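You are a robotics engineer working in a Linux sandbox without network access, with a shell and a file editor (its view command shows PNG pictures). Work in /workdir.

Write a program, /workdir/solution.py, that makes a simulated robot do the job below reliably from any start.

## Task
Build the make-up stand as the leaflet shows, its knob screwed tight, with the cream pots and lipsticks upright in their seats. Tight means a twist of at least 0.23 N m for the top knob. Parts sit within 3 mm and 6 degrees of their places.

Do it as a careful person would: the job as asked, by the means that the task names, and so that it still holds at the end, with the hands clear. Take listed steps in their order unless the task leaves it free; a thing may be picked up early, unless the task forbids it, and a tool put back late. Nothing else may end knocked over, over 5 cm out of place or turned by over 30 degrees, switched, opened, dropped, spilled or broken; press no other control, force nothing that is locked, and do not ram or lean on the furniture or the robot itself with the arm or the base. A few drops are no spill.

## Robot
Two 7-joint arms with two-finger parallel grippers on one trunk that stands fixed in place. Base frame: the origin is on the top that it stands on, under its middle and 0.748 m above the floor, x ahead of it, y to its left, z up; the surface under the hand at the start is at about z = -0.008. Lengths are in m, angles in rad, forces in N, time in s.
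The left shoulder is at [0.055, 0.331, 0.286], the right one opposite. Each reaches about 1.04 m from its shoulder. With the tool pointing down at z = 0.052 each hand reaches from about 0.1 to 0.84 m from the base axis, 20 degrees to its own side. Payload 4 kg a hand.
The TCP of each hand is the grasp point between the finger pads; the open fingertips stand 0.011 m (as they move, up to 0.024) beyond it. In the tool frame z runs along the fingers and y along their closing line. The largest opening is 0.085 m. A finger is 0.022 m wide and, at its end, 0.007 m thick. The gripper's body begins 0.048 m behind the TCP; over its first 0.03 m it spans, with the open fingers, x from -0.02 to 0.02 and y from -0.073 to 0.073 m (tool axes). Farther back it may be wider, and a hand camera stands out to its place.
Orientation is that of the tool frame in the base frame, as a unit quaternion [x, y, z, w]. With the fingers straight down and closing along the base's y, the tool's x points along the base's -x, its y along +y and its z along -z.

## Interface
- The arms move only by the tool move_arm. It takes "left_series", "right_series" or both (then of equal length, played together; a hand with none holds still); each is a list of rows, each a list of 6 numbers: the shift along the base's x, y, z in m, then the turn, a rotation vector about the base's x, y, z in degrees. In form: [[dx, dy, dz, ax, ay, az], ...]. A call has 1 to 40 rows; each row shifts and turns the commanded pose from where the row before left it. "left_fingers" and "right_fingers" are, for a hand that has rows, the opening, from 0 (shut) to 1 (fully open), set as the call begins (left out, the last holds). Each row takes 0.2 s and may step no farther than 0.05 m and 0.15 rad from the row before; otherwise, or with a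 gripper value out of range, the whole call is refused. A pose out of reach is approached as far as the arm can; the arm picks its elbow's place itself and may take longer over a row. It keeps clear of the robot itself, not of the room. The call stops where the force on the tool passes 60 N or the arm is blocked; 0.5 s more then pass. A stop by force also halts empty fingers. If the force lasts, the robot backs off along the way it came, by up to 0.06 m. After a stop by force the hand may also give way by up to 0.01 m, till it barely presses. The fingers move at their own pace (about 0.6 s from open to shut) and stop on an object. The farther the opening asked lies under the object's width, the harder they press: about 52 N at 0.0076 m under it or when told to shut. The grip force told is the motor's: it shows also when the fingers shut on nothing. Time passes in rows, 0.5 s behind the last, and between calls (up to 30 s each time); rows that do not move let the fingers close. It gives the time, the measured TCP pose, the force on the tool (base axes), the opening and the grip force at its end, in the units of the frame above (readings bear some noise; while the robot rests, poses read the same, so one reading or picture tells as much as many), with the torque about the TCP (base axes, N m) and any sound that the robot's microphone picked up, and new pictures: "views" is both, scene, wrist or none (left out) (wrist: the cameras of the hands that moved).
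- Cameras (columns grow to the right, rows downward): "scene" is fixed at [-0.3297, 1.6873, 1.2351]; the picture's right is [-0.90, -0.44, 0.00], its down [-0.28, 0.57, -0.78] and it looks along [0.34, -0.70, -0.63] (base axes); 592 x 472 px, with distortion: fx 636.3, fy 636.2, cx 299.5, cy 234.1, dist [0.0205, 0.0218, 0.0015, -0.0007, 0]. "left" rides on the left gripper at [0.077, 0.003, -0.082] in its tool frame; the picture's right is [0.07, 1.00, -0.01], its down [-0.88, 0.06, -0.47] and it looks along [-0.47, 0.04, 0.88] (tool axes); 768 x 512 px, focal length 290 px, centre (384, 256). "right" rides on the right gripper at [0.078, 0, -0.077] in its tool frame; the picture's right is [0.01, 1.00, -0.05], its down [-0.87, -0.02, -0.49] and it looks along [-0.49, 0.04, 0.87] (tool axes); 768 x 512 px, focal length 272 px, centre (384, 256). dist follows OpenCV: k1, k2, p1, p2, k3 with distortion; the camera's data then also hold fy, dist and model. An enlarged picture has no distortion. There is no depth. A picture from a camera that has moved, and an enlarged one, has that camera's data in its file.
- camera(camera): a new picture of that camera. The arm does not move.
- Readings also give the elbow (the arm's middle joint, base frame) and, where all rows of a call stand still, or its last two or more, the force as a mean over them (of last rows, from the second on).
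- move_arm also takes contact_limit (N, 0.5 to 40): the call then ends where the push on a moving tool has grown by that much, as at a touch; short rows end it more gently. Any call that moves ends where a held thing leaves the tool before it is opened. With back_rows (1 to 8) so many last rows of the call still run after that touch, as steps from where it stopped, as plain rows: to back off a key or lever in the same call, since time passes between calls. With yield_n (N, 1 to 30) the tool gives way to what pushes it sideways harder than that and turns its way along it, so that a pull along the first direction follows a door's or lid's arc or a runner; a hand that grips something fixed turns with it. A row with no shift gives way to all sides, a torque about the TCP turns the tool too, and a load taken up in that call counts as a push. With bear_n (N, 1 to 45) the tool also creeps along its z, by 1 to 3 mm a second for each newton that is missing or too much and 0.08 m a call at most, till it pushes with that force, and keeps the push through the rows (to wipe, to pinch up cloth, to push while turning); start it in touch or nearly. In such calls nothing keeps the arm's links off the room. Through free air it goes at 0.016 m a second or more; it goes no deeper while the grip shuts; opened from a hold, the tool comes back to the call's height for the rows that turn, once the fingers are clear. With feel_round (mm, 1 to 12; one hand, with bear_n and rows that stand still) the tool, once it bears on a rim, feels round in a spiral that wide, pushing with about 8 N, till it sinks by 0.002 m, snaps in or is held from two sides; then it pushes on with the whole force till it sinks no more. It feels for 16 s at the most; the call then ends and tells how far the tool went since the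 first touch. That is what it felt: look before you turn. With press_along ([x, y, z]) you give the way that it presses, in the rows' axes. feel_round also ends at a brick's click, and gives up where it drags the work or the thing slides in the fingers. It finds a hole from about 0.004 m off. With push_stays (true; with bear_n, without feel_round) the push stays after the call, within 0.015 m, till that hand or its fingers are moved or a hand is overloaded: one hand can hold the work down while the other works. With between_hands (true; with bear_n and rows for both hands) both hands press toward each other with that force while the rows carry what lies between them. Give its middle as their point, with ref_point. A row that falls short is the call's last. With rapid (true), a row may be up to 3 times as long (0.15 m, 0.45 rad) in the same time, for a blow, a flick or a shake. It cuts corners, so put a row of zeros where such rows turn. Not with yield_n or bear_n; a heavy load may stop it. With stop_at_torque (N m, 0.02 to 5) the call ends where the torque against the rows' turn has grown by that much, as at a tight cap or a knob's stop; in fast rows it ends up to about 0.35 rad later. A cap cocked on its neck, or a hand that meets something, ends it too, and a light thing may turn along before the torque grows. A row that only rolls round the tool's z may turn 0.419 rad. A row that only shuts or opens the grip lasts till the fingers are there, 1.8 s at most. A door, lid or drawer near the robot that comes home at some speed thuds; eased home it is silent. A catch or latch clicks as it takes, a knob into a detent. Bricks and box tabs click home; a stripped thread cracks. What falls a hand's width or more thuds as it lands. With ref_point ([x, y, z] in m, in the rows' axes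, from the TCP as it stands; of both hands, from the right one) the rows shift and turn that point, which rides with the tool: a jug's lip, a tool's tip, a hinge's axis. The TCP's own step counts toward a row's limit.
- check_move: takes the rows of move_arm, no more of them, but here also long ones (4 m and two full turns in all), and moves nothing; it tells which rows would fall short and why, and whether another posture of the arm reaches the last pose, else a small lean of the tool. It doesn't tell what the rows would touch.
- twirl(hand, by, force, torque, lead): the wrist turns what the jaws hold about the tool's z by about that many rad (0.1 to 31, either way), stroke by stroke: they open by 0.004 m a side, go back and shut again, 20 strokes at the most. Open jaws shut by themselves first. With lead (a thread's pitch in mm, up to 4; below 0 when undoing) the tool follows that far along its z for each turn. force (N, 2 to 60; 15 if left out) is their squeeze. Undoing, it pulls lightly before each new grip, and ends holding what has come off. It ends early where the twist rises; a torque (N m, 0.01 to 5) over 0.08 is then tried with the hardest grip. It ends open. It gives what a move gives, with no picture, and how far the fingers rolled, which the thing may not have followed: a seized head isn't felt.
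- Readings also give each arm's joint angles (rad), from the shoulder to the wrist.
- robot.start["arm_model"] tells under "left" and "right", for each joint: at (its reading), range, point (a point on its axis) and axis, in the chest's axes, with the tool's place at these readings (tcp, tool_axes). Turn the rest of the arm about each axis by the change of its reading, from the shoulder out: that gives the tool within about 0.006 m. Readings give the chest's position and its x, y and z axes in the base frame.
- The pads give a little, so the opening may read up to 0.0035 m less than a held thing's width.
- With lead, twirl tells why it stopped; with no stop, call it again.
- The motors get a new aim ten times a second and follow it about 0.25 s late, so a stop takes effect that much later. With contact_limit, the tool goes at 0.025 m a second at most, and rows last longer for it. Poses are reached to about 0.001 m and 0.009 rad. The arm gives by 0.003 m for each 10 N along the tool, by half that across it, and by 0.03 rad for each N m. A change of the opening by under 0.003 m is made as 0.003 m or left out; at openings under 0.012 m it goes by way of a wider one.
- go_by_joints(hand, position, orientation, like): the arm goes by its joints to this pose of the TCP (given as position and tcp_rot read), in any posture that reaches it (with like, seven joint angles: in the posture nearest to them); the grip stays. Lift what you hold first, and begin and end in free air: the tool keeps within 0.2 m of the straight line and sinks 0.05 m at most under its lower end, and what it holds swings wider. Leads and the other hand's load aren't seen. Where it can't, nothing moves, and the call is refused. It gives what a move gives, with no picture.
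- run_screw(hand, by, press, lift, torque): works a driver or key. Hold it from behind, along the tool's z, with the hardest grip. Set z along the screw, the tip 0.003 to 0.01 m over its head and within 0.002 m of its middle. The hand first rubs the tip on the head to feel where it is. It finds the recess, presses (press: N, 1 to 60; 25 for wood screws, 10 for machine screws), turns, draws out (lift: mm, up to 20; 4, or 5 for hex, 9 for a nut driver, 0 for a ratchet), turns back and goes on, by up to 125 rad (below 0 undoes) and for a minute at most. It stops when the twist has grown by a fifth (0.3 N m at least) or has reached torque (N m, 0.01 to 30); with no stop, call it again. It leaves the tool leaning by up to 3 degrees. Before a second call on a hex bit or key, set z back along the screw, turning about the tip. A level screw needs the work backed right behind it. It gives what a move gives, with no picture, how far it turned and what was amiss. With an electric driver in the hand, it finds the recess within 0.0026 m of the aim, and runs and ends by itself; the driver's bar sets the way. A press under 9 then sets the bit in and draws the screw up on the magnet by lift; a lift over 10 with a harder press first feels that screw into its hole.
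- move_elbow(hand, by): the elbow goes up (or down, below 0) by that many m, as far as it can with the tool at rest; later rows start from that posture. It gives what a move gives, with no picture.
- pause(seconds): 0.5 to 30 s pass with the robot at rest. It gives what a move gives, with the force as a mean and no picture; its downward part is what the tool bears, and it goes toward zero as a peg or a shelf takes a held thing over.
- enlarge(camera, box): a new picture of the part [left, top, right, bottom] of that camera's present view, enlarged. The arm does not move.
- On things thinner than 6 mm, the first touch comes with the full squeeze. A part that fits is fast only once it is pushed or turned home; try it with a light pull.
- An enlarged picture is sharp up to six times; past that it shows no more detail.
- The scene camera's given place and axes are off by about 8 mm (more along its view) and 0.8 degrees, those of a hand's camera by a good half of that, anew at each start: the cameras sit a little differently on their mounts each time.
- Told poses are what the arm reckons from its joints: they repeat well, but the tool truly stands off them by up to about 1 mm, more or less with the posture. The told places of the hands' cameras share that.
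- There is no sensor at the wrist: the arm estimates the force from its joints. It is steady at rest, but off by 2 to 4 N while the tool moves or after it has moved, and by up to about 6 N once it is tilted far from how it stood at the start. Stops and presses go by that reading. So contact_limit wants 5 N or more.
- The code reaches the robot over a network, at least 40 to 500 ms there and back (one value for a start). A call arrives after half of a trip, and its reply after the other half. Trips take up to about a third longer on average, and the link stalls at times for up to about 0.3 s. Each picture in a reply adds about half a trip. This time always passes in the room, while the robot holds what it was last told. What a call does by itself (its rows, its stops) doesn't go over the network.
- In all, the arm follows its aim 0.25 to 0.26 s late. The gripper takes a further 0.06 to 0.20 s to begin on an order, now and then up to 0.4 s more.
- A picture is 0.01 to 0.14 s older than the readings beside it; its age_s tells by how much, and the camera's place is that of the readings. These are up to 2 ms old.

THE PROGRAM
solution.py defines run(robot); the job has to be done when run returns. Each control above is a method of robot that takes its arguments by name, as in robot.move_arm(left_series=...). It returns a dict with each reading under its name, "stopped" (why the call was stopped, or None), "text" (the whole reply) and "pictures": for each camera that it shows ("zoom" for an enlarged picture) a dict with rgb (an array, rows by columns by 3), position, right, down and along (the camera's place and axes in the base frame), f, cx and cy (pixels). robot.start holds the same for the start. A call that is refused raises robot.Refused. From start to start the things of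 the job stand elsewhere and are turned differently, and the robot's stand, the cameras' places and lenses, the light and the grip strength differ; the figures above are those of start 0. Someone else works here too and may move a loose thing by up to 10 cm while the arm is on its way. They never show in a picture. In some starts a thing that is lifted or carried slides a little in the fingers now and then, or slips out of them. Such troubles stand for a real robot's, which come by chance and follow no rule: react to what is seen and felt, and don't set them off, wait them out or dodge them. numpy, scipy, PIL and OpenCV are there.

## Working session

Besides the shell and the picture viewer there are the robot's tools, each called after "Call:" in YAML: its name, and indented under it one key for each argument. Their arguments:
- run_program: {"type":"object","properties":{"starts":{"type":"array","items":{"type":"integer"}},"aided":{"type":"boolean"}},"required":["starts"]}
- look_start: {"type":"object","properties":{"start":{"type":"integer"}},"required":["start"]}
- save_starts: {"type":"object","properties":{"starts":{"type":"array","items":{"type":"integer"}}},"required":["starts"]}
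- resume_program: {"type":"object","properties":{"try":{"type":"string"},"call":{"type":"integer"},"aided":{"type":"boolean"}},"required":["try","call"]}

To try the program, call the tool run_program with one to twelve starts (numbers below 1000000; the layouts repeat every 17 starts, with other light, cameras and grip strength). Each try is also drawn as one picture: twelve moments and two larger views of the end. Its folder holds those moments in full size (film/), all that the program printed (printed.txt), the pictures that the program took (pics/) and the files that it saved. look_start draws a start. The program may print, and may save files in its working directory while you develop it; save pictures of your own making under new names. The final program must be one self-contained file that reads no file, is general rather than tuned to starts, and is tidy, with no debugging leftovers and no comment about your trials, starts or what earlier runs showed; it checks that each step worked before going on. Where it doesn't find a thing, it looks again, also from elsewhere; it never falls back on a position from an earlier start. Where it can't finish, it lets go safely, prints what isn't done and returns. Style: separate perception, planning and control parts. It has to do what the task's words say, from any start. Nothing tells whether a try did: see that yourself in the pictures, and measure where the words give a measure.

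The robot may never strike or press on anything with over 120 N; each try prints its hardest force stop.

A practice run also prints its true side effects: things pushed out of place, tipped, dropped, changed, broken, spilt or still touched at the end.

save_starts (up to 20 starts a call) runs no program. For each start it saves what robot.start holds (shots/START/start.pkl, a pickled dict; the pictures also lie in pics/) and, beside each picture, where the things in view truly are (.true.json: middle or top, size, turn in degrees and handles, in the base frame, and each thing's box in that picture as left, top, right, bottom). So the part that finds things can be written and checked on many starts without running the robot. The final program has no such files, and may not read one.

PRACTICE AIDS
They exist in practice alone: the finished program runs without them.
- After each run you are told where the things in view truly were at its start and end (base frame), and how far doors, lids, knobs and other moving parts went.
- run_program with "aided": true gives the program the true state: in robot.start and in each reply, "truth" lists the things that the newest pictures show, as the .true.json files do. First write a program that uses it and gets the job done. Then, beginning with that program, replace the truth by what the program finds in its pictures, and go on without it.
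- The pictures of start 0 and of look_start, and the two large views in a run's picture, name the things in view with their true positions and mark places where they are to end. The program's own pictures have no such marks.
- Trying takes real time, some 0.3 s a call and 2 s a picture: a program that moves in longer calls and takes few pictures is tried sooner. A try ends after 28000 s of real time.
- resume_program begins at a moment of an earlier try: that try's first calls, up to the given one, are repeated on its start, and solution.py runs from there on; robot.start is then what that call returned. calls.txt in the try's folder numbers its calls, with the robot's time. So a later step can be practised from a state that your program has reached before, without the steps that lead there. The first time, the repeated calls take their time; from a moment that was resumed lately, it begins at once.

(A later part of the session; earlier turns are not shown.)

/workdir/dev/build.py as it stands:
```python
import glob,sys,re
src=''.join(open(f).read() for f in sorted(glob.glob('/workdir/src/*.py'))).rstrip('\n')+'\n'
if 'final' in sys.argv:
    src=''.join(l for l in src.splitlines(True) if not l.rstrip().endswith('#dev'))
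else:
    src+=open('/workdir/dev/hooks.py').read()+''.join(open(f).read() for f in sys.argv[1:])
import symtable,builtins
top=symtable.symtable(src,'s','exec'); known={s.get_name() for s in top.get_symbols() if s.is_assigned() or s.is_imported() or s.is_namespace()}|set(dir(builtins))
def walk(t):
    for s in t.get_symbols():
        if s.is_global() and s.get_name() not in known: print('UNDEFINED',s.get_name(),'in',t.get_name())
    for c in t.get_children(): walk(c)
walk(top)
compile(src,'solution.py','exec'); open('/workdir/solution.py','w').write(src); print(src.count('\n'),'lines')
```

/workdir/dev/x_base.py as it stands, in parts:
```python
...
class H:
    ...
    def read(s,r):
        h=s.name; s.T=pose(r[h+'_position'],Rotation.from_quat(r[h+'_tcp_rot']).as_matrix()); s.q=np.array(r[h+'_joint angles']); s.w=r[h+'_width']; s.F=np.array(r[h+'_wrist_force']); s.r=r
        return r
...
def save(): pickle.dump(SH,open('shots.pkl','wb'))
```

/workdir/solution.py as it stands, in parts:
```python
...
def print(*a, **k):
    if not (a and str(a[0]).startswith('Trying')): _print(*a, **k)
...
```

```bash
cd /workdir && python dev/build.py final && wc -l solution.py && grep -n "#dev\|open(\|imwrite\|pickle\|truth" solution.py | head; python -c "import ast,sys; ast.parse(open('solution.py').read()); print('ok')"; md5sum solution.py; head -60 solution.py
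```

```text
2936 lines
2936 solution.py
ok
0fb72082ef8a06845eb041de168d861d  solution.py
"""Builds the make-up stand with a two-armed robot.

Parts of this file: geometry, the kit's shapes, perception, planning, control, and the job itself.
Lengths are in m and angles in rad. A pose is a 4 x 4 matrix.
"""
import contextlib
import copy
import functools
import itertools
import math
from collections import Counter, namedtuple

import cv2
import numpy as np
from scipy import ndimage
from scipy.optimize import least_squares, linear_sum_assignment
from scipy.spatial.transform import Rotation

# =====================================================================================
# Geometry
# =====================================================================================

MM = 1e-3
DEG = math.pi / 180
UP = np.array([0.0, 0.0, 1.0])


def rot(vector):
    """Rotation matrices of rotation vectors."""
    return Rotation.from_rotvec(vector).as_matrix()


def rotvec(matrix):
    return Rotation.from_matrix(matrix).as_rotvec()


def rot_x(angle):
    return rot([angle, 0, 0])


def rot_y(angle):
    return rot([0, angle, 0])


def rot_z(angle):
    return rot([0, 0, angle])


def pose(position=(0, 0, 0), axes=None):
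    result = np.eye(4)
    result[:3, 3] = position
    if axes is not None:
        result[:3, :3] = axes
    return result


def upright(x, y, z, yaw=0.0):
    return pose((x, y, z), rot_z(yaw))
```

Call:
run_program:
  starts: [242,243,244,245,246,247,248]

```text
start 242: the program ran to its end; ended at 1244 s after 793 calls; force stops 0; side effects: none; picture: runs/057_start242/film.png
truly, at the start (base frame, m): stand foot middle [0.311, -0.014, 0.08], turned -73.0 degrees; large tier middle [0.47, 0.3, 0.013], turned -97.0 degrees; small tier middle [0.536, -0.294, 0.013], turned -65.0 degrees; square sleeve middle [0.515, -0.132, 0.035], turned -7.0 degrees; long divider middle [0.38, -0.343, 0.023], turned 159.0 degrees; long divider middle [0.299, 0.284, 0.023], turned -9.0 degrees; long divider middle [0.287, 0.25, 0.023], turned -10.0 degrees; long divider middle [0.305, 0.32, 0.023], turned 171.0 degrees; short divider middle [0.404, -0.276, 0.02], turned -20.0 degrees; short divider middle [0.392, -0.309, 0.02], turned -20.0 degrees; short divider middle [0.289, 0.214, 0.02], turned -8.0 degrees; short divider middle [0.359, -0.373, 0.02], turned -21.0 degrees; cream pot middle [0.18, 0.079, 0.017], turned -48.0 degrees; lipstick middle [0.126, 0.127, 0.033], turned 157.0 degrees; cream pot middle [0.499, -0.067, 0.017], turned -179.0 degrees; lipstick middle [0.229, -0.199, 0.033], turned 141.0 degrees
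truly, at the end (base frame, m): large tier middle [0.313, -0.014, 0.03], turned -167.0 degrees; small tier middle [0.313, -0.014, 0.134], turned -78.0 degrees; square sleeve middle [0.313, -0.014, 0.082], turned 12.0 degrees; long divider middle [0.301, 0.04, 0.04], turned -77.0 degrees; long divider middle [0.325, -0.067, 0.04], turned -77.0 degrees; long divider middle [0.366, -0.002, 0.04], turned 13.0 degrees; long divider middle [0.259, -0.025, 0.04], turned 13.0 degrees; short divider middle [0.271, -0.023, 0.14], turned 12.0 degrees; short divider middle [0.322, -0.055, 0.14], turned -78.0 degrees; short divider middle [0.304, 0.027, 0.14], turned -78.0 degrees; short divider middle [0.355, -0.005, 0.14], turned 12.0 degrees; cream pot middle [0.361, -0.045, 0.038], turned -115.0 degrees; lipstick middle [0.338, 0.025, 0.159], turned 150.0 degrees; cream pot middle [0.264, 0.018, 0.038], turned -134.0 degrees; lipstick middle [0.274, 0.011, 0.159], turned 155.0 degrees; cream pot middle [0.344, 0.036, 0.038], turned -30.0 degrees

start 243: the program ran to its end; ended at 1511 s after 893 calls; force stops 0; side effects: none; picture: runs/057_start243/film.png
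truly, at the start (base frame, m): stand foot middle [0.373, 0.157, 0.076], turned -152.0 degrees; large tier middle [0.477, 0.443, 0.007], turned -76.0 degrees; small tier middle [0.456, -0.109, 0.007], turned 178.0 degrees; square sleeve middle [0.162, -0.147, 0.03], turned 87.0 degrees; long divider middle [0.289, 0.497, 0.018], turned -12.0 degrees; long divider middle [0.313, -0.121, 0.018], turned 1.0 degrees; long divider middle [0.273, 0.426, 0.018], turned -15.0 degrees; long divider middle [0.312, -0.193, 0.018], turned 1.0 degrees; short divider middle [0.313, -0.085, 0.014], turned -1.0 degrees; short divider middle [0.312, -0.157, 0.014], turned 179.0 degrees; short divider middle [0.276, 0.462, 0.014], turned 165.0 degrees; short divider middle [0.259, 0.392, 0.014], turned -15.0 degrees; cream pot middle [0.225, -0.004, 0.011], turned -87.0 degrees; lipstick middle [0.21, -0.05, 0.028], turned 83.0 degrees; cream pot middle [0.194, 0.199, 0.011], turned -106.0 degrees; lipstick middle [0.115, -0.104, 0.028], turned 99.0 degrees
truly, at the end (base frame, m): stand foot middle [0.372, 0.158, 0.076], turned -152.0 degrees; large tier middle [0.372, 0.158, 0.025], turned -153.0 degrees; small tier middle [0.372, 0.158, 0.131], turned -151.0 degrees; square sleeve middle [0.372, 0.158, 0.078], turned -62.0 degrees; long divider middle [0.422, 0.184, 0.035], turned 27.0 degrees; long divider middle [0.322, 0.132, 0.035], turned 27.0 degrees; long divider middle [0.398, 0.108, 0.035], turned -63.0 degrees; long divider middle [0.346, 0.208, 0.035], turned 117.0 degrees; short divider middle [0.335, 0.138, 0.137], turned 29.0 degrees; short divider middle [0.392, 0.122, 0.137], turned 119.0 degrees; short divider middle [0.41, 0.18, 0.137], turned -150.0 degrees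; short divider middle [0.351, 0.195, 0.137], turned -61.0 degrees; cream pot middle [0.355, 0.102, 0.033], turned 65.0 degrees; lipstick middle [0.359, 0.112, 0.156], turned 99.0 degrees; cream pot middle [0.39, 0.213, 0.033], turned -88.0 degrees; lipstick middle [0.418, 0.146, 0.156], turned -161.0 degrees
Trying again: the long divider slipped out of the fingers.
Trying again: the lipstick slipped out of the fingers.

start 244: the program ran to its end; ended at 1128 s after 777 calls; force stops 0; side effects: none; picture: runs/057_start244/film.png
truly, at the start (base frame, m): stand foot middle [0.313, -0.161, 0.077], turned 120.0 degrees; large tier middle [0.69, -0.314, 0.009], turned -52.0 degrees; small tier middle [0.278, 0.145, 0.009], turned -128.0 degrees; square sleeve middle [0.327, -0.37, 0.031], turned 80.0 degrees; long divider middle [0.097, 0.058, 0.02], turned 46.0 degrees; long divider middle [0.124, 0.034, 0.02], turned 48.0 degrees; long divider middle [0.153, 0.014, 0.02], turned 47.0 degrees; long divider middle [0.431, -0.355, 0.02], turned 9.0 degrees; short divider middle [0.171, -0.02, 0.016], turned 47.0 degrees; short divider middle [0.441, -0.389, 0.016], turned 8.0 degrees; short divider middle [0.446, -0.425, 0.016], turned 8.0 degrees; short divider middle [0.448, -0.461, 0.016], turned 10.0 degrees; cream pot middle [0.517, -0.194, 0.013], turned -176.0 degrees; lipstick middle [0.194, -0.21, 0.03], turned 110.0 degrees; cream pot middle [0.356, -0.009, 0.013], turned 158.0 degrees; lipstick middle [0.526, -0.133, 0.03], turned -29.0 degrees
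truly, at the end (base frame, m): large tier middle [0.314, -0.159, 0.027], turned 26.0 degrees; small tier middle [0.314, -0.159, 0.131], turned -154.0 degrees; square sleeve middle [0.315, -0.16, 0.079], turned 27.0 degrees; long divider middle [0.339, -0.208, 0.037], turned -64.0 degrees; long divider middle [0.29, -0.111, 0.037], turned 116.0 degrees; long divider middle [0.264, -0.184, 0.037], turned 26.0 degrees; long divider middle [0.364, -0.135, 0.037], turned 26.0 degrees; short divider middle [0.295, -0.121, 0.137], turned 116.0 degrees; short divider middle [0.277, -0.178, 0.137], turned 26.0 degrees; short divider middle [0.352, -0.141, 0.137], turned 26.0 degrees; short divider middle [0.333, -0.198, 0.137], turned -64.0 degrees; cream pot middle [0.369, -0.177, 0.035], turned -151.0 degrees; lipstick middle [0.329, -0.115, 0.156], turned 131.0 degrees; cream pot middle [0.259, -0.141, 0.035], turned 127.0 degrees; lipstick middle [0.27, -0.145, 0.156], turned -67.0 degrees; cream pot middle [0.295, -0.213, 0.035], turned -64.0 degrees

start 245: the program ran to its end; ended at 1231 s after 837 calls; force stops 0; side effects: none; picture: runs/057_start245/film.png
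truly, at the start (base frame, m): stand foot middle [0.433, 0.1, 0.079], turned -73.0 degrees; large tier middle [0.52, 0.312, 0.01], turned -108.0 degrees; small tier middle [0.46, -0.275, 0.01], turned -100.0 degrees; square sleeve middle [0.527, 0.031, 0.033], turned -161.0 degrees; long divider middle [0.254, 0.254, 0.021], turned 9.0 degrees; long divider middle [0.27, 0.219, 0.021], turned 9.0 degrees; long divider middle [0.265, 0.182, 0.021], turned 9.0 degrees; long divider middle [0.27, 0.147, 0.021], turned 9.0 degrees; short divider middle [0.308, -0.179, 0.017], turned -16.0 degrees; short divider middle [0.298, -0.214, 0.017], turned -16.0 degrees; short divider middle [0.281, -0.247, 0.017], turned -14.0 degrees; short divider middle [0.278, -0.284, 0.017], turned -16.0 degrees; cream pot middle [0.444, -0.05, 0.014], turned 159.0 degrees; lipstick middle [0.26, -0.078, 0.031], turned 60.0 degrees; cream pot middle [0.49, -0.157, 0.014], turned -57.0 degrees; lipstick middle [0.209, -0.047, 0.031], turned -112.0 degrees
truly, at the end (base frame, m): stand foot middle [0.431, 0.1, 0.079], turned 108.0 degrees; large tier middle [0.431, 0.101, 0.028], turned 17.0 degrees; small tier middle [0.432, 0.101, 0.134], turned -72.0 degrees; square sleeve middle [0.432, 0.1, 0.081], turned -162.0 degrees; long divider middle [0.377, 0.084, 0.038], turned -163.0 degrees; long divider middle [0.485, 0.117, 0.038], turned 17.0 degrees; long divider middle [0.415, 0.155, 0.038], turned 107.0 degrees; short divider middle [0.472, 0.114, 0.14], turned 17.0 degrees; short divider middle [0.418, 0.142, 0.14], turned 108.0 degrees; short divider middle [0.444, 0.06, 0.14], turned 108.0 degrees; short divider middle [0.391, 0.088, 0.14], turned 18.0 degrees; cream pot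 middle [0.483, 0.072, 0.036], turned 77.0 degrees; lipstick middle [0.389, 0.122, 0.159], turned 102.0 degrees; cream pot middle [0.379, 0.129, 0.036], turned -177.0 degrees; lipstick middle [0.474, 0.079, 0.159], turned -94.0 degrees; cream pot middle [0.403, 0.05, 0.036], turned -74.0 degrees

start 246: the program ran to its end; ended at 1279 s after 892 calls; force stops 0; side effects: none; picture: runs/057_start246/film.png
truly, at the start (base frame, m): stand foot middle [0.412, 0.388, 0.073], turned 119.0 degrees; large tier middle [0.527, 0.75, 0.008], turned -86.0 degrees; small tier middle [0.454, 0.146, 0.008], turned -120.0 degrees; square sleeve middle [0.358, 0.521, 0.029], turned 101.0 degrees; long divider middle [0.279, 0.837, 0.018], turned 33.0 degrees; long divider middle [0.297, 0.808, 0.018], turned 33.0 degrees; long divider middle [0.316, 0.78, 0.018], turned 33.0 degrees; long divider middle [0.334, 0.751, 0.018], turned 33.0 degrees; short divider middle [0.175, 0.226, 0.014], turned 27.0 degrees; short divider middle [0.19, 0.196, 0.014], turned 27.0 degrees; short divider middle [0.206, 0.165, 0.014], turned 27.0 degrees; short divider middle [0.221, 0.135, 0.014], turned 27.0 degrees; cream pot middle [0.183, 0.527, 0.012], turned -38.0 degrees; lipstick middle [0.154, 0.409, 0.028], turned 19.0 degrees; cream pot middle [0.261, 0.322, 0.012], turned -106.0 degrees; lipstick middle [0.21, 0.477, 0.028], turned -4.0 degrees
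truly, at the end (base frame, m): large tier middle [0.416, 0.39, 0.025], turned 113.0 degrees; small tier middle [0.417, 0.39, 0.124], turned -67.0 degrees; square sleeve middle [0.417, 0.39, 0.074], turned 113.0 degrees; long divider middle [0.465, 0.41, 0.034], turned -157.0 degrees; long divider middle [0.437, 0.342, 0.034], turned -67.0 degrees; long divider middle [0.395, 0.438, 0.034], turned 113.0 degrees; long divider middle [0.368, 0.369, 0.034], turned -157.0 degrees; short divider middle [0.4, 0.427, 0.13], turned 113.0 degrees; short divider middle [0.432, 0.353, 0.13], turned -67.0 degrees; short divider middle [0.38, 0.374, 0.13], turned 23.0 degrees; short divider middle [0.454, 0.406, 0.13], turned 23.0 degrees; cream pot middle [0.467, 0.37, 0.032], turned -141.0 degrees; lipstick middle [0.458, 0.373, 0.148], turned -67.0 degrees; cream pot middle [0.364, 0.41, 0.032], turned 61.0 degrees; lipstick middle [0.375, 0.406, 0.148], turned -36.0 degrees; cream pot middle [0.436, 0.441, 0.032], turned -15.0 degrees

start 247: the program ran to its end; ended at 1434 s after 869 calls; force stops 0; side effects: none; picture: runs/057_start247/film.png
truly, at the start (base frame, m): stand foot middle [0.33, 0.121, 0.068], turned -58.0 degrees; large tier middle [0.477, 0.322, 0.004], turned -96.0 degrees; small tier middle [0.369, -0.307, 0.004], turned -66.0 degrees; square sleeve middle [0.136, -0.216, 0.025], turned 114.0 degrees; long divider middle [0.219, -0.236, 0.015], turned -7.0 degrees; long divider middle [0.207, -0.269, 0.015], turned 174.0 degrees; long divider middle [0.323, 0.315, 0.015], turned 2.0 degrees; long divider middle [0.199, -0.335, 0.015], turned -7.0 degrees; short divider middle [0.311, 0.382, 0.011], turned 1.0 degrees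; short divider middle [0.322, 0.349, 0.011], turned -179.0 degrees; short divider middle [0.209, -0.303, 0.011], turned -8.0 degrees; short divider middle [0.324, 0.281, 0.011], turned 1.0 degrees; cream pot middle [0.135, -0.124, 0.008], turned -33.0 degrees; lipstick middle [0.267, -0.079, 0.024], turned 69.0 degrees; cream pot middle [0.415, -0.082, 0.008], turned -11.0 degrees; lipstick middle [0.191, 0.176, 0.024], turned -2.0 degrees
truly, at the end (base frame, m): large tier middle [0.33, 0.121, 0.021], turned -149.0 degrees; small tier middle [0.33, 0.121, 0.12], turned -59.0 degrees; square sleeve middle [0.33, 0.121, 0.07], turned -59.0 degrees; long divider middle [0.286, 0.094, 0.03], turned -149.0 degrees; long divider middle [0.374, 0.147, 0.03], turned -149.0 degrees; long divider middle [0.303, 0.165, 0.03], turned -59.0 degrees; long divider middle [0.356, 0.077, 0.03], turned -59.0 degrees; short divider middle [0.295, 0.1, 0.125], turned -149.0 degrees; short divider middle [0.364, 0.143, 0.125], turned -149.0 degrees; short divider middle [0.35, 0.088, 0.125], turned -59.0 degrees; short divider middle [0.309, 0.155, 0.125], turned -59.0 degrees; cream pot middle [0.383, 0.108, 0.029], turned 27.0 degrees; lipstick middle [0.319, 0.079, 0.143], turned 84.0 degrees; cream pot middle [0.317, 0.068, 0.029], turned -17.0 degrees; lipstick middle [0.34, 0.164, 0.143], turned 15.0 degrees; cream pot middle [0.343, 0.174, 0.029], turned 107.0 degrees
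Trying again: the pot is no longer where it was.
Trying again: the small tier slipped out of the fingers.
Trying again: the small tier slipped out of the fingers.

start 248: the program ran to its end; ended at 1246 s after 830 calls; force stops 0; side effects: none; picture: runs/057_start248/film.png
truly, at the start (base frame, m): stand foot middle [0.292, 0.115, 0.074], turned -75.0 degrees; large tier middle [0.55, 0.441, 0.008], turned -96.0 degrees; small tier middle [0.427, -0.161, 0.008], turned 117.0 degrees; long divider middle [0.378, 0.451, 0.019], turned -6.0 degrees; long divider middle [0.375, 0.416, 0.019], turned -6.0 degrees; long divider middle [0.137, -0.172, 0.019], turned 147.0 degrees; long divider middle [0.156, -0.142, 0.019], turned -33.0 degrees; short divider middle [0.193, -0.084, 0.015], turned -33.0 degrees; short divider middle [0.18, -0.116, 0.015], turned -34.0 degrees; short divider middle [0.367, 0.347, 0.015], turned -6.0 degrees; short divider middle [0.371, 0.382, 0.015], turned 174.0 degrees; cream pot middle [0.099, 0.141, 0.012], turned 8.0 degrees; lipstick middle [0.443, 0.2, 0.029], turned -1.0 degrees; cream pot middle [0.23, 0.504, 0.012], turned -144.0 degrees; lipstick middle [0.455, 0.101, 0.029], turned 25.0 degrees; cream pot middle [0.528, 0.247, 0.012], turned 83.0 degrees
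truly, at the end (base frame, m): large tier middle [0.297, 0.114, 0.026], turned -170.0 degrees; small tier middle [0.297, 0.115, 0.127], turned -170.0 degrees; square sleeve middle [0.296, 0.114, 0.076], turned 100.0 degrees; long divider middle [0.307, 0.061, 0.035], turned -80.0 degrees; long divider middle [0.35, 0.124, 0.035], turned 10.0 degrees; long divider middle [0.287, 0.167, 0.035], turned -80.0 degrees; long divider middle [0.244, 0.105, 0.035], turned -170.0 degrees; short divider middle [0.257, 0.107, 0.133], turned 10.0 degrees; short divider middle [0.289, 0.155, 0.133], turned -80.0 degrees; short divider middle [0.338, 0.122, 0.133], turned 10.0 degrees; short divider middle [0.304, 0.074, 0.133], turned 100.0 degrees; cream pot middle [0.25, 0.147, 0.033], turned -31.0 degrees; lipstick middle [0.27, 0.078, 0.151], turned -15.0 degrees; cream pot middle [0.342, 0.083, 0.033], turned -153.0 degrees; lipstick middle [0.322, 0.152, 0.151], turned 42.0 degrees; cream pot middle [0.264, 0.068, 0.033], turned 151.0 degrees
```

```bash
cd /workdir && cp solution.py /tmp/solution_057.py; for s in 242 243 244 245 246 247 248; do echo "== $s"; cat runs/057_start$s/printed.txt | head -8; ls runs/057_start$s/film | tail -3 | tr '\n' ' '; echo; done; grep -n twirl runs/057_start242/calls.txt | cut -c1-250
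```

```text
== 242
09_936s.png 10_1097s.png 11_1244s.png 
== 243
Trying again: the long divider slipped out of the fingers.
Trying again: the lipstick slipped out of the fingers.
09_1080s.png 10_1275s.png 11_1511s.png 
== 244
09_856s.png 10_1009s.png 11_1128s.png 
== 245
09_888s.png 10_1060s.png 11_1231s.png 
== 246
09_959s.png 10_1124s.png 11_1279s.png 
== 247
Trying again: the pot is no longer where it was.
Trying again: the small tier slipped out of the fingers.
Trying again: the small tier slipped out of the fingers.
09_1011s.png 10_1248s.png 11_1434s.png 
== 248
09_917s.png 10_1075s.png 11_1246s.png 
```

View /workdir/runs/057_start242/film.png

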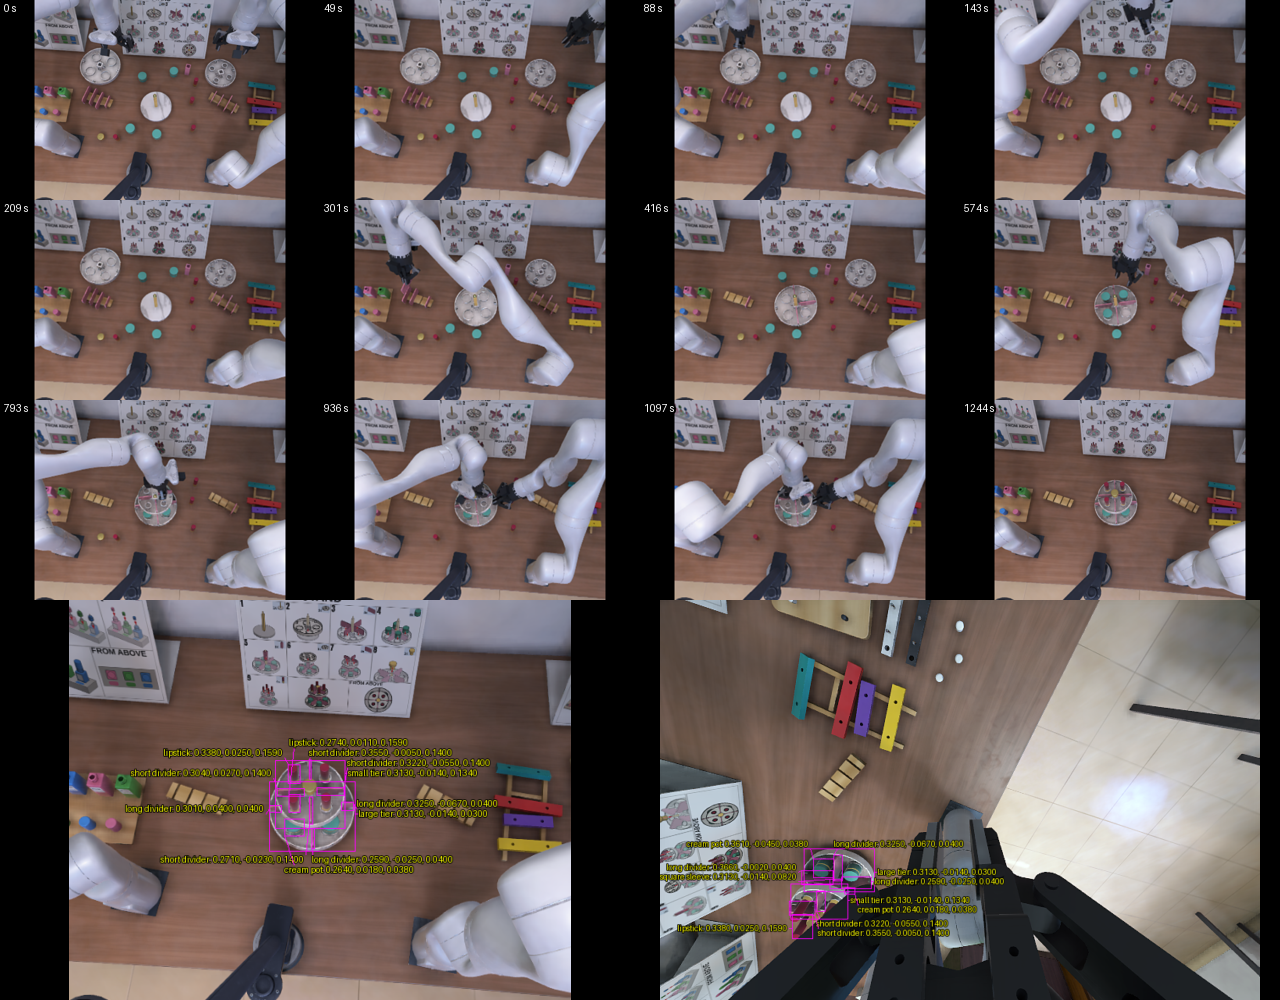

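```bash
cd /workdir && cat > dev/ends.py <<'E'
import sys, glob, os
from PIL import Image, ImageDraw
run=sys.argv[1]
ds=sorted(glob.glob(f'/workdir/runs/{run}_start*'))
tiles=[]
for d in ds:
    f=sorted(glob.glob(d+'/film/11_*.png'))[0]
    im=Image.open(f).convert('RGB'); w,h=im.size
    ps=sorted(glob.glob(d+'/pics/*.png'), key=lambda p:int(os.path.basename(p).split('_')[0]))
    print(d[-3:], im.size, len(ps), [os.path.basename(p) for p in ps[-3:]])
    a=im.resize((480,int(480*h/w)))
    b=Image.open(ps[-1]).convert('RGB'); b=b.resize((480,int(480*b.size[1]/b.size[0])))
    t=Image.new('RGB',(480,a.size[1]+360)); t.paste(a,(0,0)); t.paste(b,(0,a.size[1]))
    ImageDraw.Draw(t).text((4,4),d[-3:],fill=(255,255,0))
    tiles.append(t)
W,H=tiles[0].size
m=Image.new('RGB',(W*4,H*((len(tiles)+3)//4)))
for i,t in enumerate(tiles): m.paste(t,((i%4)*W,(i//4)*H))
m.save(f'/tmp/ends_{run}.png')
E
python dev/ends.py 057; tail -5 runs/057_start242/calls.txt | cut -c1-200
```

```text
242 (640, 400) 219 ['840_zoom.png', '844_zoom.png', '847_zoom.png']
243 (640, 400) 249 ['947_zoom.png', '951_zoom.png', '954_zoom.png']
244 (640, 400) 225 ['822_zoom.png', '827_zoom.png', '830_zoom.png']
245 (640, 400) 232 ['883_zoom.png', '887_zoom.png', '890_zoom.png']
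246 (640, 400) 256 ['940_zoom.png', '944_zoom.png', '947_zoom.png']
247 (640, 400) 242 ['920_zoom.png', '924_zoom.png', '927_zoom.png']
248 (640, 400) 216 ['876_zoom.png', '880_zoom.png', '883_zoom.png']
789 1235.8 s move_arm
790 1237.0 s move_arm
791 1237.2 s enlarge
792 1240.9 s go_by_joints
793 1244.1 s go_by_joints
```

View /tmp/ends_057.png

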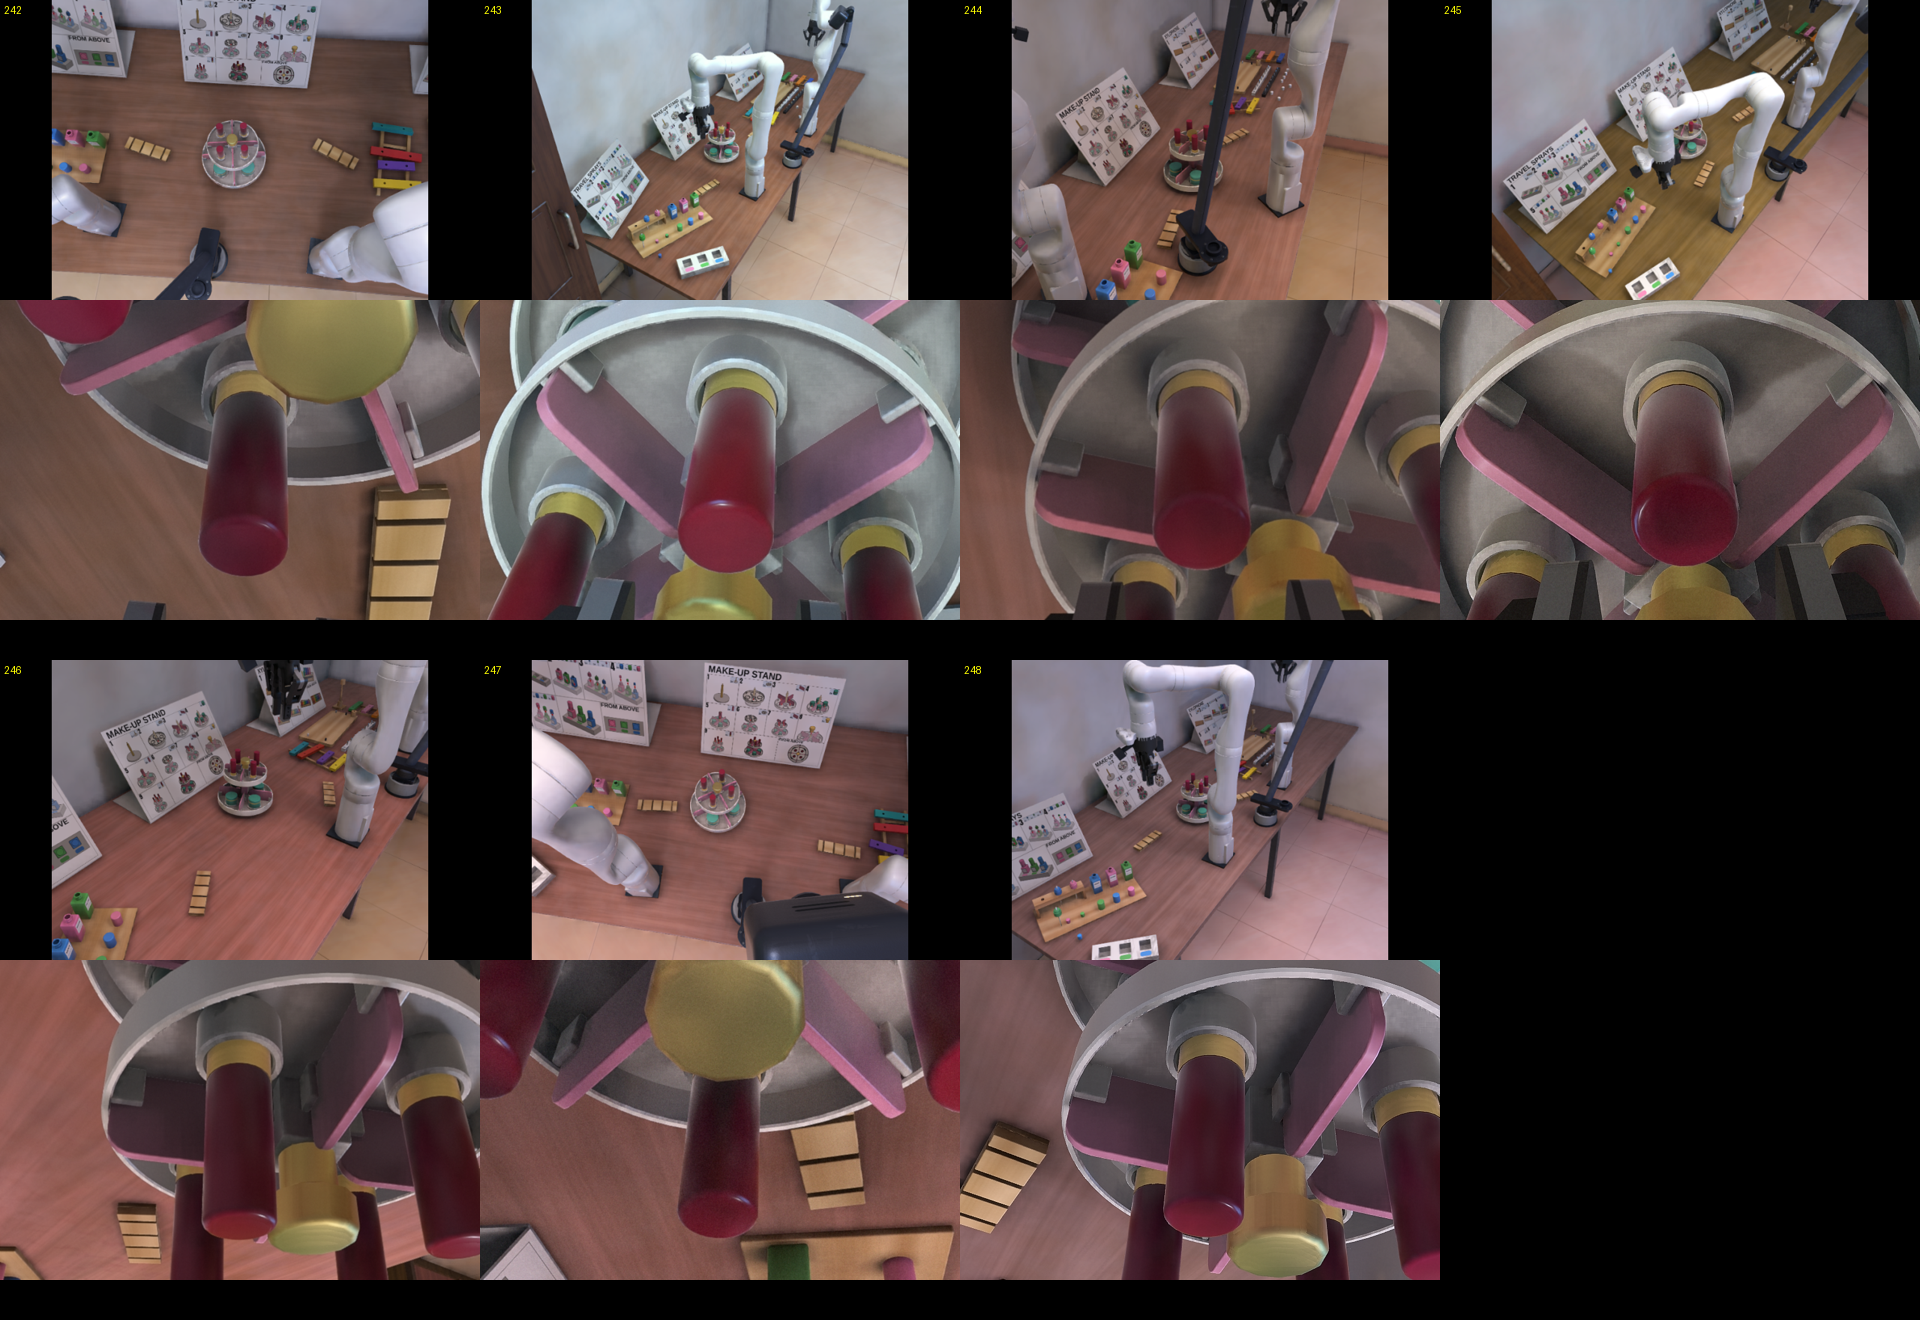

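```bash
cd /workdir; wc -l src/*; cat src/l_job.py
```

```text
   127 src/a_geom.py
   291 src/b_shapes.py
   213 src/c_fit.py
   405 src/d_find.py
    90 src/dd_close.py
   155 src/e_scene.py
    86 src/f_kin.py
   203 src/g_space.py
   443 src/h_plan.py
   218 src/i_arm.py
   244 src/j_scout.py
   315 src/k_handler.py
   179 src/l_job.py
  2969 total
# =====================================================================================
# The job
# =====================================================================================

class Job:
    """Works through the leaflet. What comes next follows from the scene, so any step can be tried again."""

    PATIENCE = 60  # how many steps may pass without the stand growing; one that fails counts three times
    MOST_DROPS = 30  # each of them makes a new situation, and so gives back some patience

    def __init__(self, robot):
        self.handler = Handler(robot)
        self.planner = self.handler.planner
        self.explored = self.sought = self.sited = self.tight = self.finished = False

    @property
    def scene(self):
        return self.handler.scene

    def run(self):
        idle = grown = drops = 0
        while not self.finished and idle < self.PATIENCE and drops < self.MOST_DROPS:
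            self.planner.variety = np.clip(0.15 * (idle - 8), 0, 3)
            try:
                self._advance()
                size = len(self.scene.filled) + self.tight
                idle, grown = (0, size) if size > grown else (idle + 1, grown)
            except Trouble as trouble:
                idle, self.sought = idle + 3, False
                print(f"Trying again: {trouble}.")
                note("TROUBLE", trouble); keep(None, self.handler)  #dev
                if isinstance(trouble, Dropped):
                    idle, drops = idle // 2, drops + 1
                    self.scene.lose([trouble.thing])
                    self.scene.stand_sure = False
        if not self.finished:
            self._give_up()

    def _advance(self):
        handler, scene = self.handler, self.scene
        for arm in handler.arms:
            handler.back_off(arm)
        if not self.explored:
            handler.explore()
            self.explored = True
        elif len(scene.filled) == 1 and not scene.stand_sure:
            scene.lose(scene.built())
            scene.filled, self.sited = [], False
        elif scene.missing(handler.loads) and not self.sought:
            handler.search()
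            self.sought = True
        elif scene.filled and not scene.stand_sure:
            handler.find_stand()
        elif handler.loads:
            self._put_away(next(arm for arm in handler.arms if arm.load))
        elif len(scene.filled) < 2 and self._prepare_site():
            return
        elif scene.knob_place in scene.filled and not self.tight:
            handler.tighten(scene.knob_place)
            self.tight, scene.stand_sure = True, False
        elif scene.open_places():
            self._fill(scene.open_places())
        else:
            for arm in handler.arms:
                handler.rest(arm)
            self.finished = True

    def _stock(self, kind):
        if not self.scene.stock(kind):
            raise Trouble(f"a {kind} is nowhere to be seen")
        return self.scene.stock(kind)

    def _prepare_site(self):
        """Does the next thing that is needed for the foot to stand ready and clear, and tells whether there was one."""
        scene = self.scene
        if not self.sited:
            scene.stand, self.sited = self.planner.site(scene, self._stock("foot")[0]), True
            note("SITE", scene.stand[:3, 3], yaw_of(scene.stand))  #dev
        clutter = [thing for thing in self.planner.in_the_way(scene, scene.stand) if thing in scene.loose]
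        if clutter:
            self._set_aside(clutter)
        elif scene.filled and (move := self.planner.staging(scene, self.planner.shut_in(scene))):
            self._move(*move)
        elif not scene.filled:
            foot = self._stock("foot")[0]
            if foot.pose is not scene.stand:
                self.sited = False
                self._move(self.planner.transfers(scene, [foot], [scene.stand], HOVER)[0][0], scene.stand)
            scene.lose(scene.stock("foot"))
            scene.filled.append(scene.places[0])
            self.sited = True
            self.handler.find_stand()
        else:
            return False
        return True

    def _shove(self, thing):
        """Slides a thing that has tipped over into the open, and tells whether that could be done."""
        shove = thing.tipped and self.planner.shove(self.scene, thing)
        if shove:
            self.sought = False
            self.handler.shove(thing, *shove)
        return bool(shove)

    def _pick(self, transfer):
        """Picks a part up. If the fingers keep missing it, it has to lie elsewhere."""
        try:
            self.handler.pick(transfer)
        except Missed:
            if self.planner.variety:
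                self._shove(transfer.thing)
            raise

    def _move(self, transfer, goal):
        if transfer is NO_TRANSFER:
            raise NoRoute("no hand can move the part")
        self._pick(transfer)
        self.handler.set_down(transfer.arm, goal)

    def _set_aside(self, things, places=()):
        """Moves one of the things to a free spot, from which it can be taken to one of the places."""
        scene, planner = self.scene, self.planner
        move = planner.staging(scene, things, places)
        if not move and any(map(self._shove, things)):
            return
        move = move or planner.staging(scene, planner.hindrances(scene, things + [scene.part_at(place) for place in places]))
        if not move:
            self.handler.look_round(things)
            raise NoRoute(f"no hand has room to move the {things[0].kind}")
        self._move(*move)

    def _pass_on(self, first, offer, second):
        self._pick(first)
        self.handler.hand_over(offer, second)
        return second

    def _fill(self, places):
        scene, planner, kind, planned = self.scene, self.planner, places[0].kind, None
        if pairs := planner.pairings(scene, places):
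            transfer, planned = pairs[0]
            self._pick(transfer)
        elif relay := planner.relay(scene, kind, places):
            transfer = self._pass_on(*relay)
        elif turning := planner.turning(scene, places):
            return self.handler.turn_stand(*turning)
        elif relay := planner.relay(scene, kind):
            return self._put_away(self._pass_on(*relay).arm)
        else:
            return self._set_aside(self._stock(kind), places)
        for place in sorted(places, key=lambda place: place is not planned):
            with contextlib.suppress(NoRoute):
                return self.handler.insert(transfer.arm, place)
        raise NoRoute(f"there is no way to the place of the {kind}")

    def _put_away(self, arm):
        """Frees a hand of a part that could not be built in."""
        spots = self.planner.free_spots(self.scene, arm.load.shape.radius, arm.pose[:3, 3])
        for axes, spot in itertools.product([UPRIGHT, ON_SIDE] * (not arm.hold.plunge) + [ON_FACE], spots):
            for goal in resting_poses(arm.load.shape, axes, spot):
                with contextlib.suppress(NoRoute):
                    return self.handler.set_down(arm, goal)
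        raise NoRoute(f"there is no room to put the {arm.load.kind} down")

    def _give_up(self):
        for arm in self.handler.arms:
            with contextlib.suppress(Trouble):
                self.handler.back_off(arm)
                if arm.load:
                    arm.feel(raised(arm.pose, self.scene.room.level - arm.held.corners[:, 2].min()))
                    self.handler.release(arm)
        for arm in self.handler.arms:
            with contextlib.suppress(Trouble):
                self.handler.rest(arm)
        undone = Counter(place.kind for place in self.scene.places if place not in self.scene.filled)
        print("Not done:", ", ".join([f"{count} x {kind}" for kind, count in undone.items()] + ["tightening the knob"] * (not self.tight)))


def run(robot):
    Job(robot).run()
```

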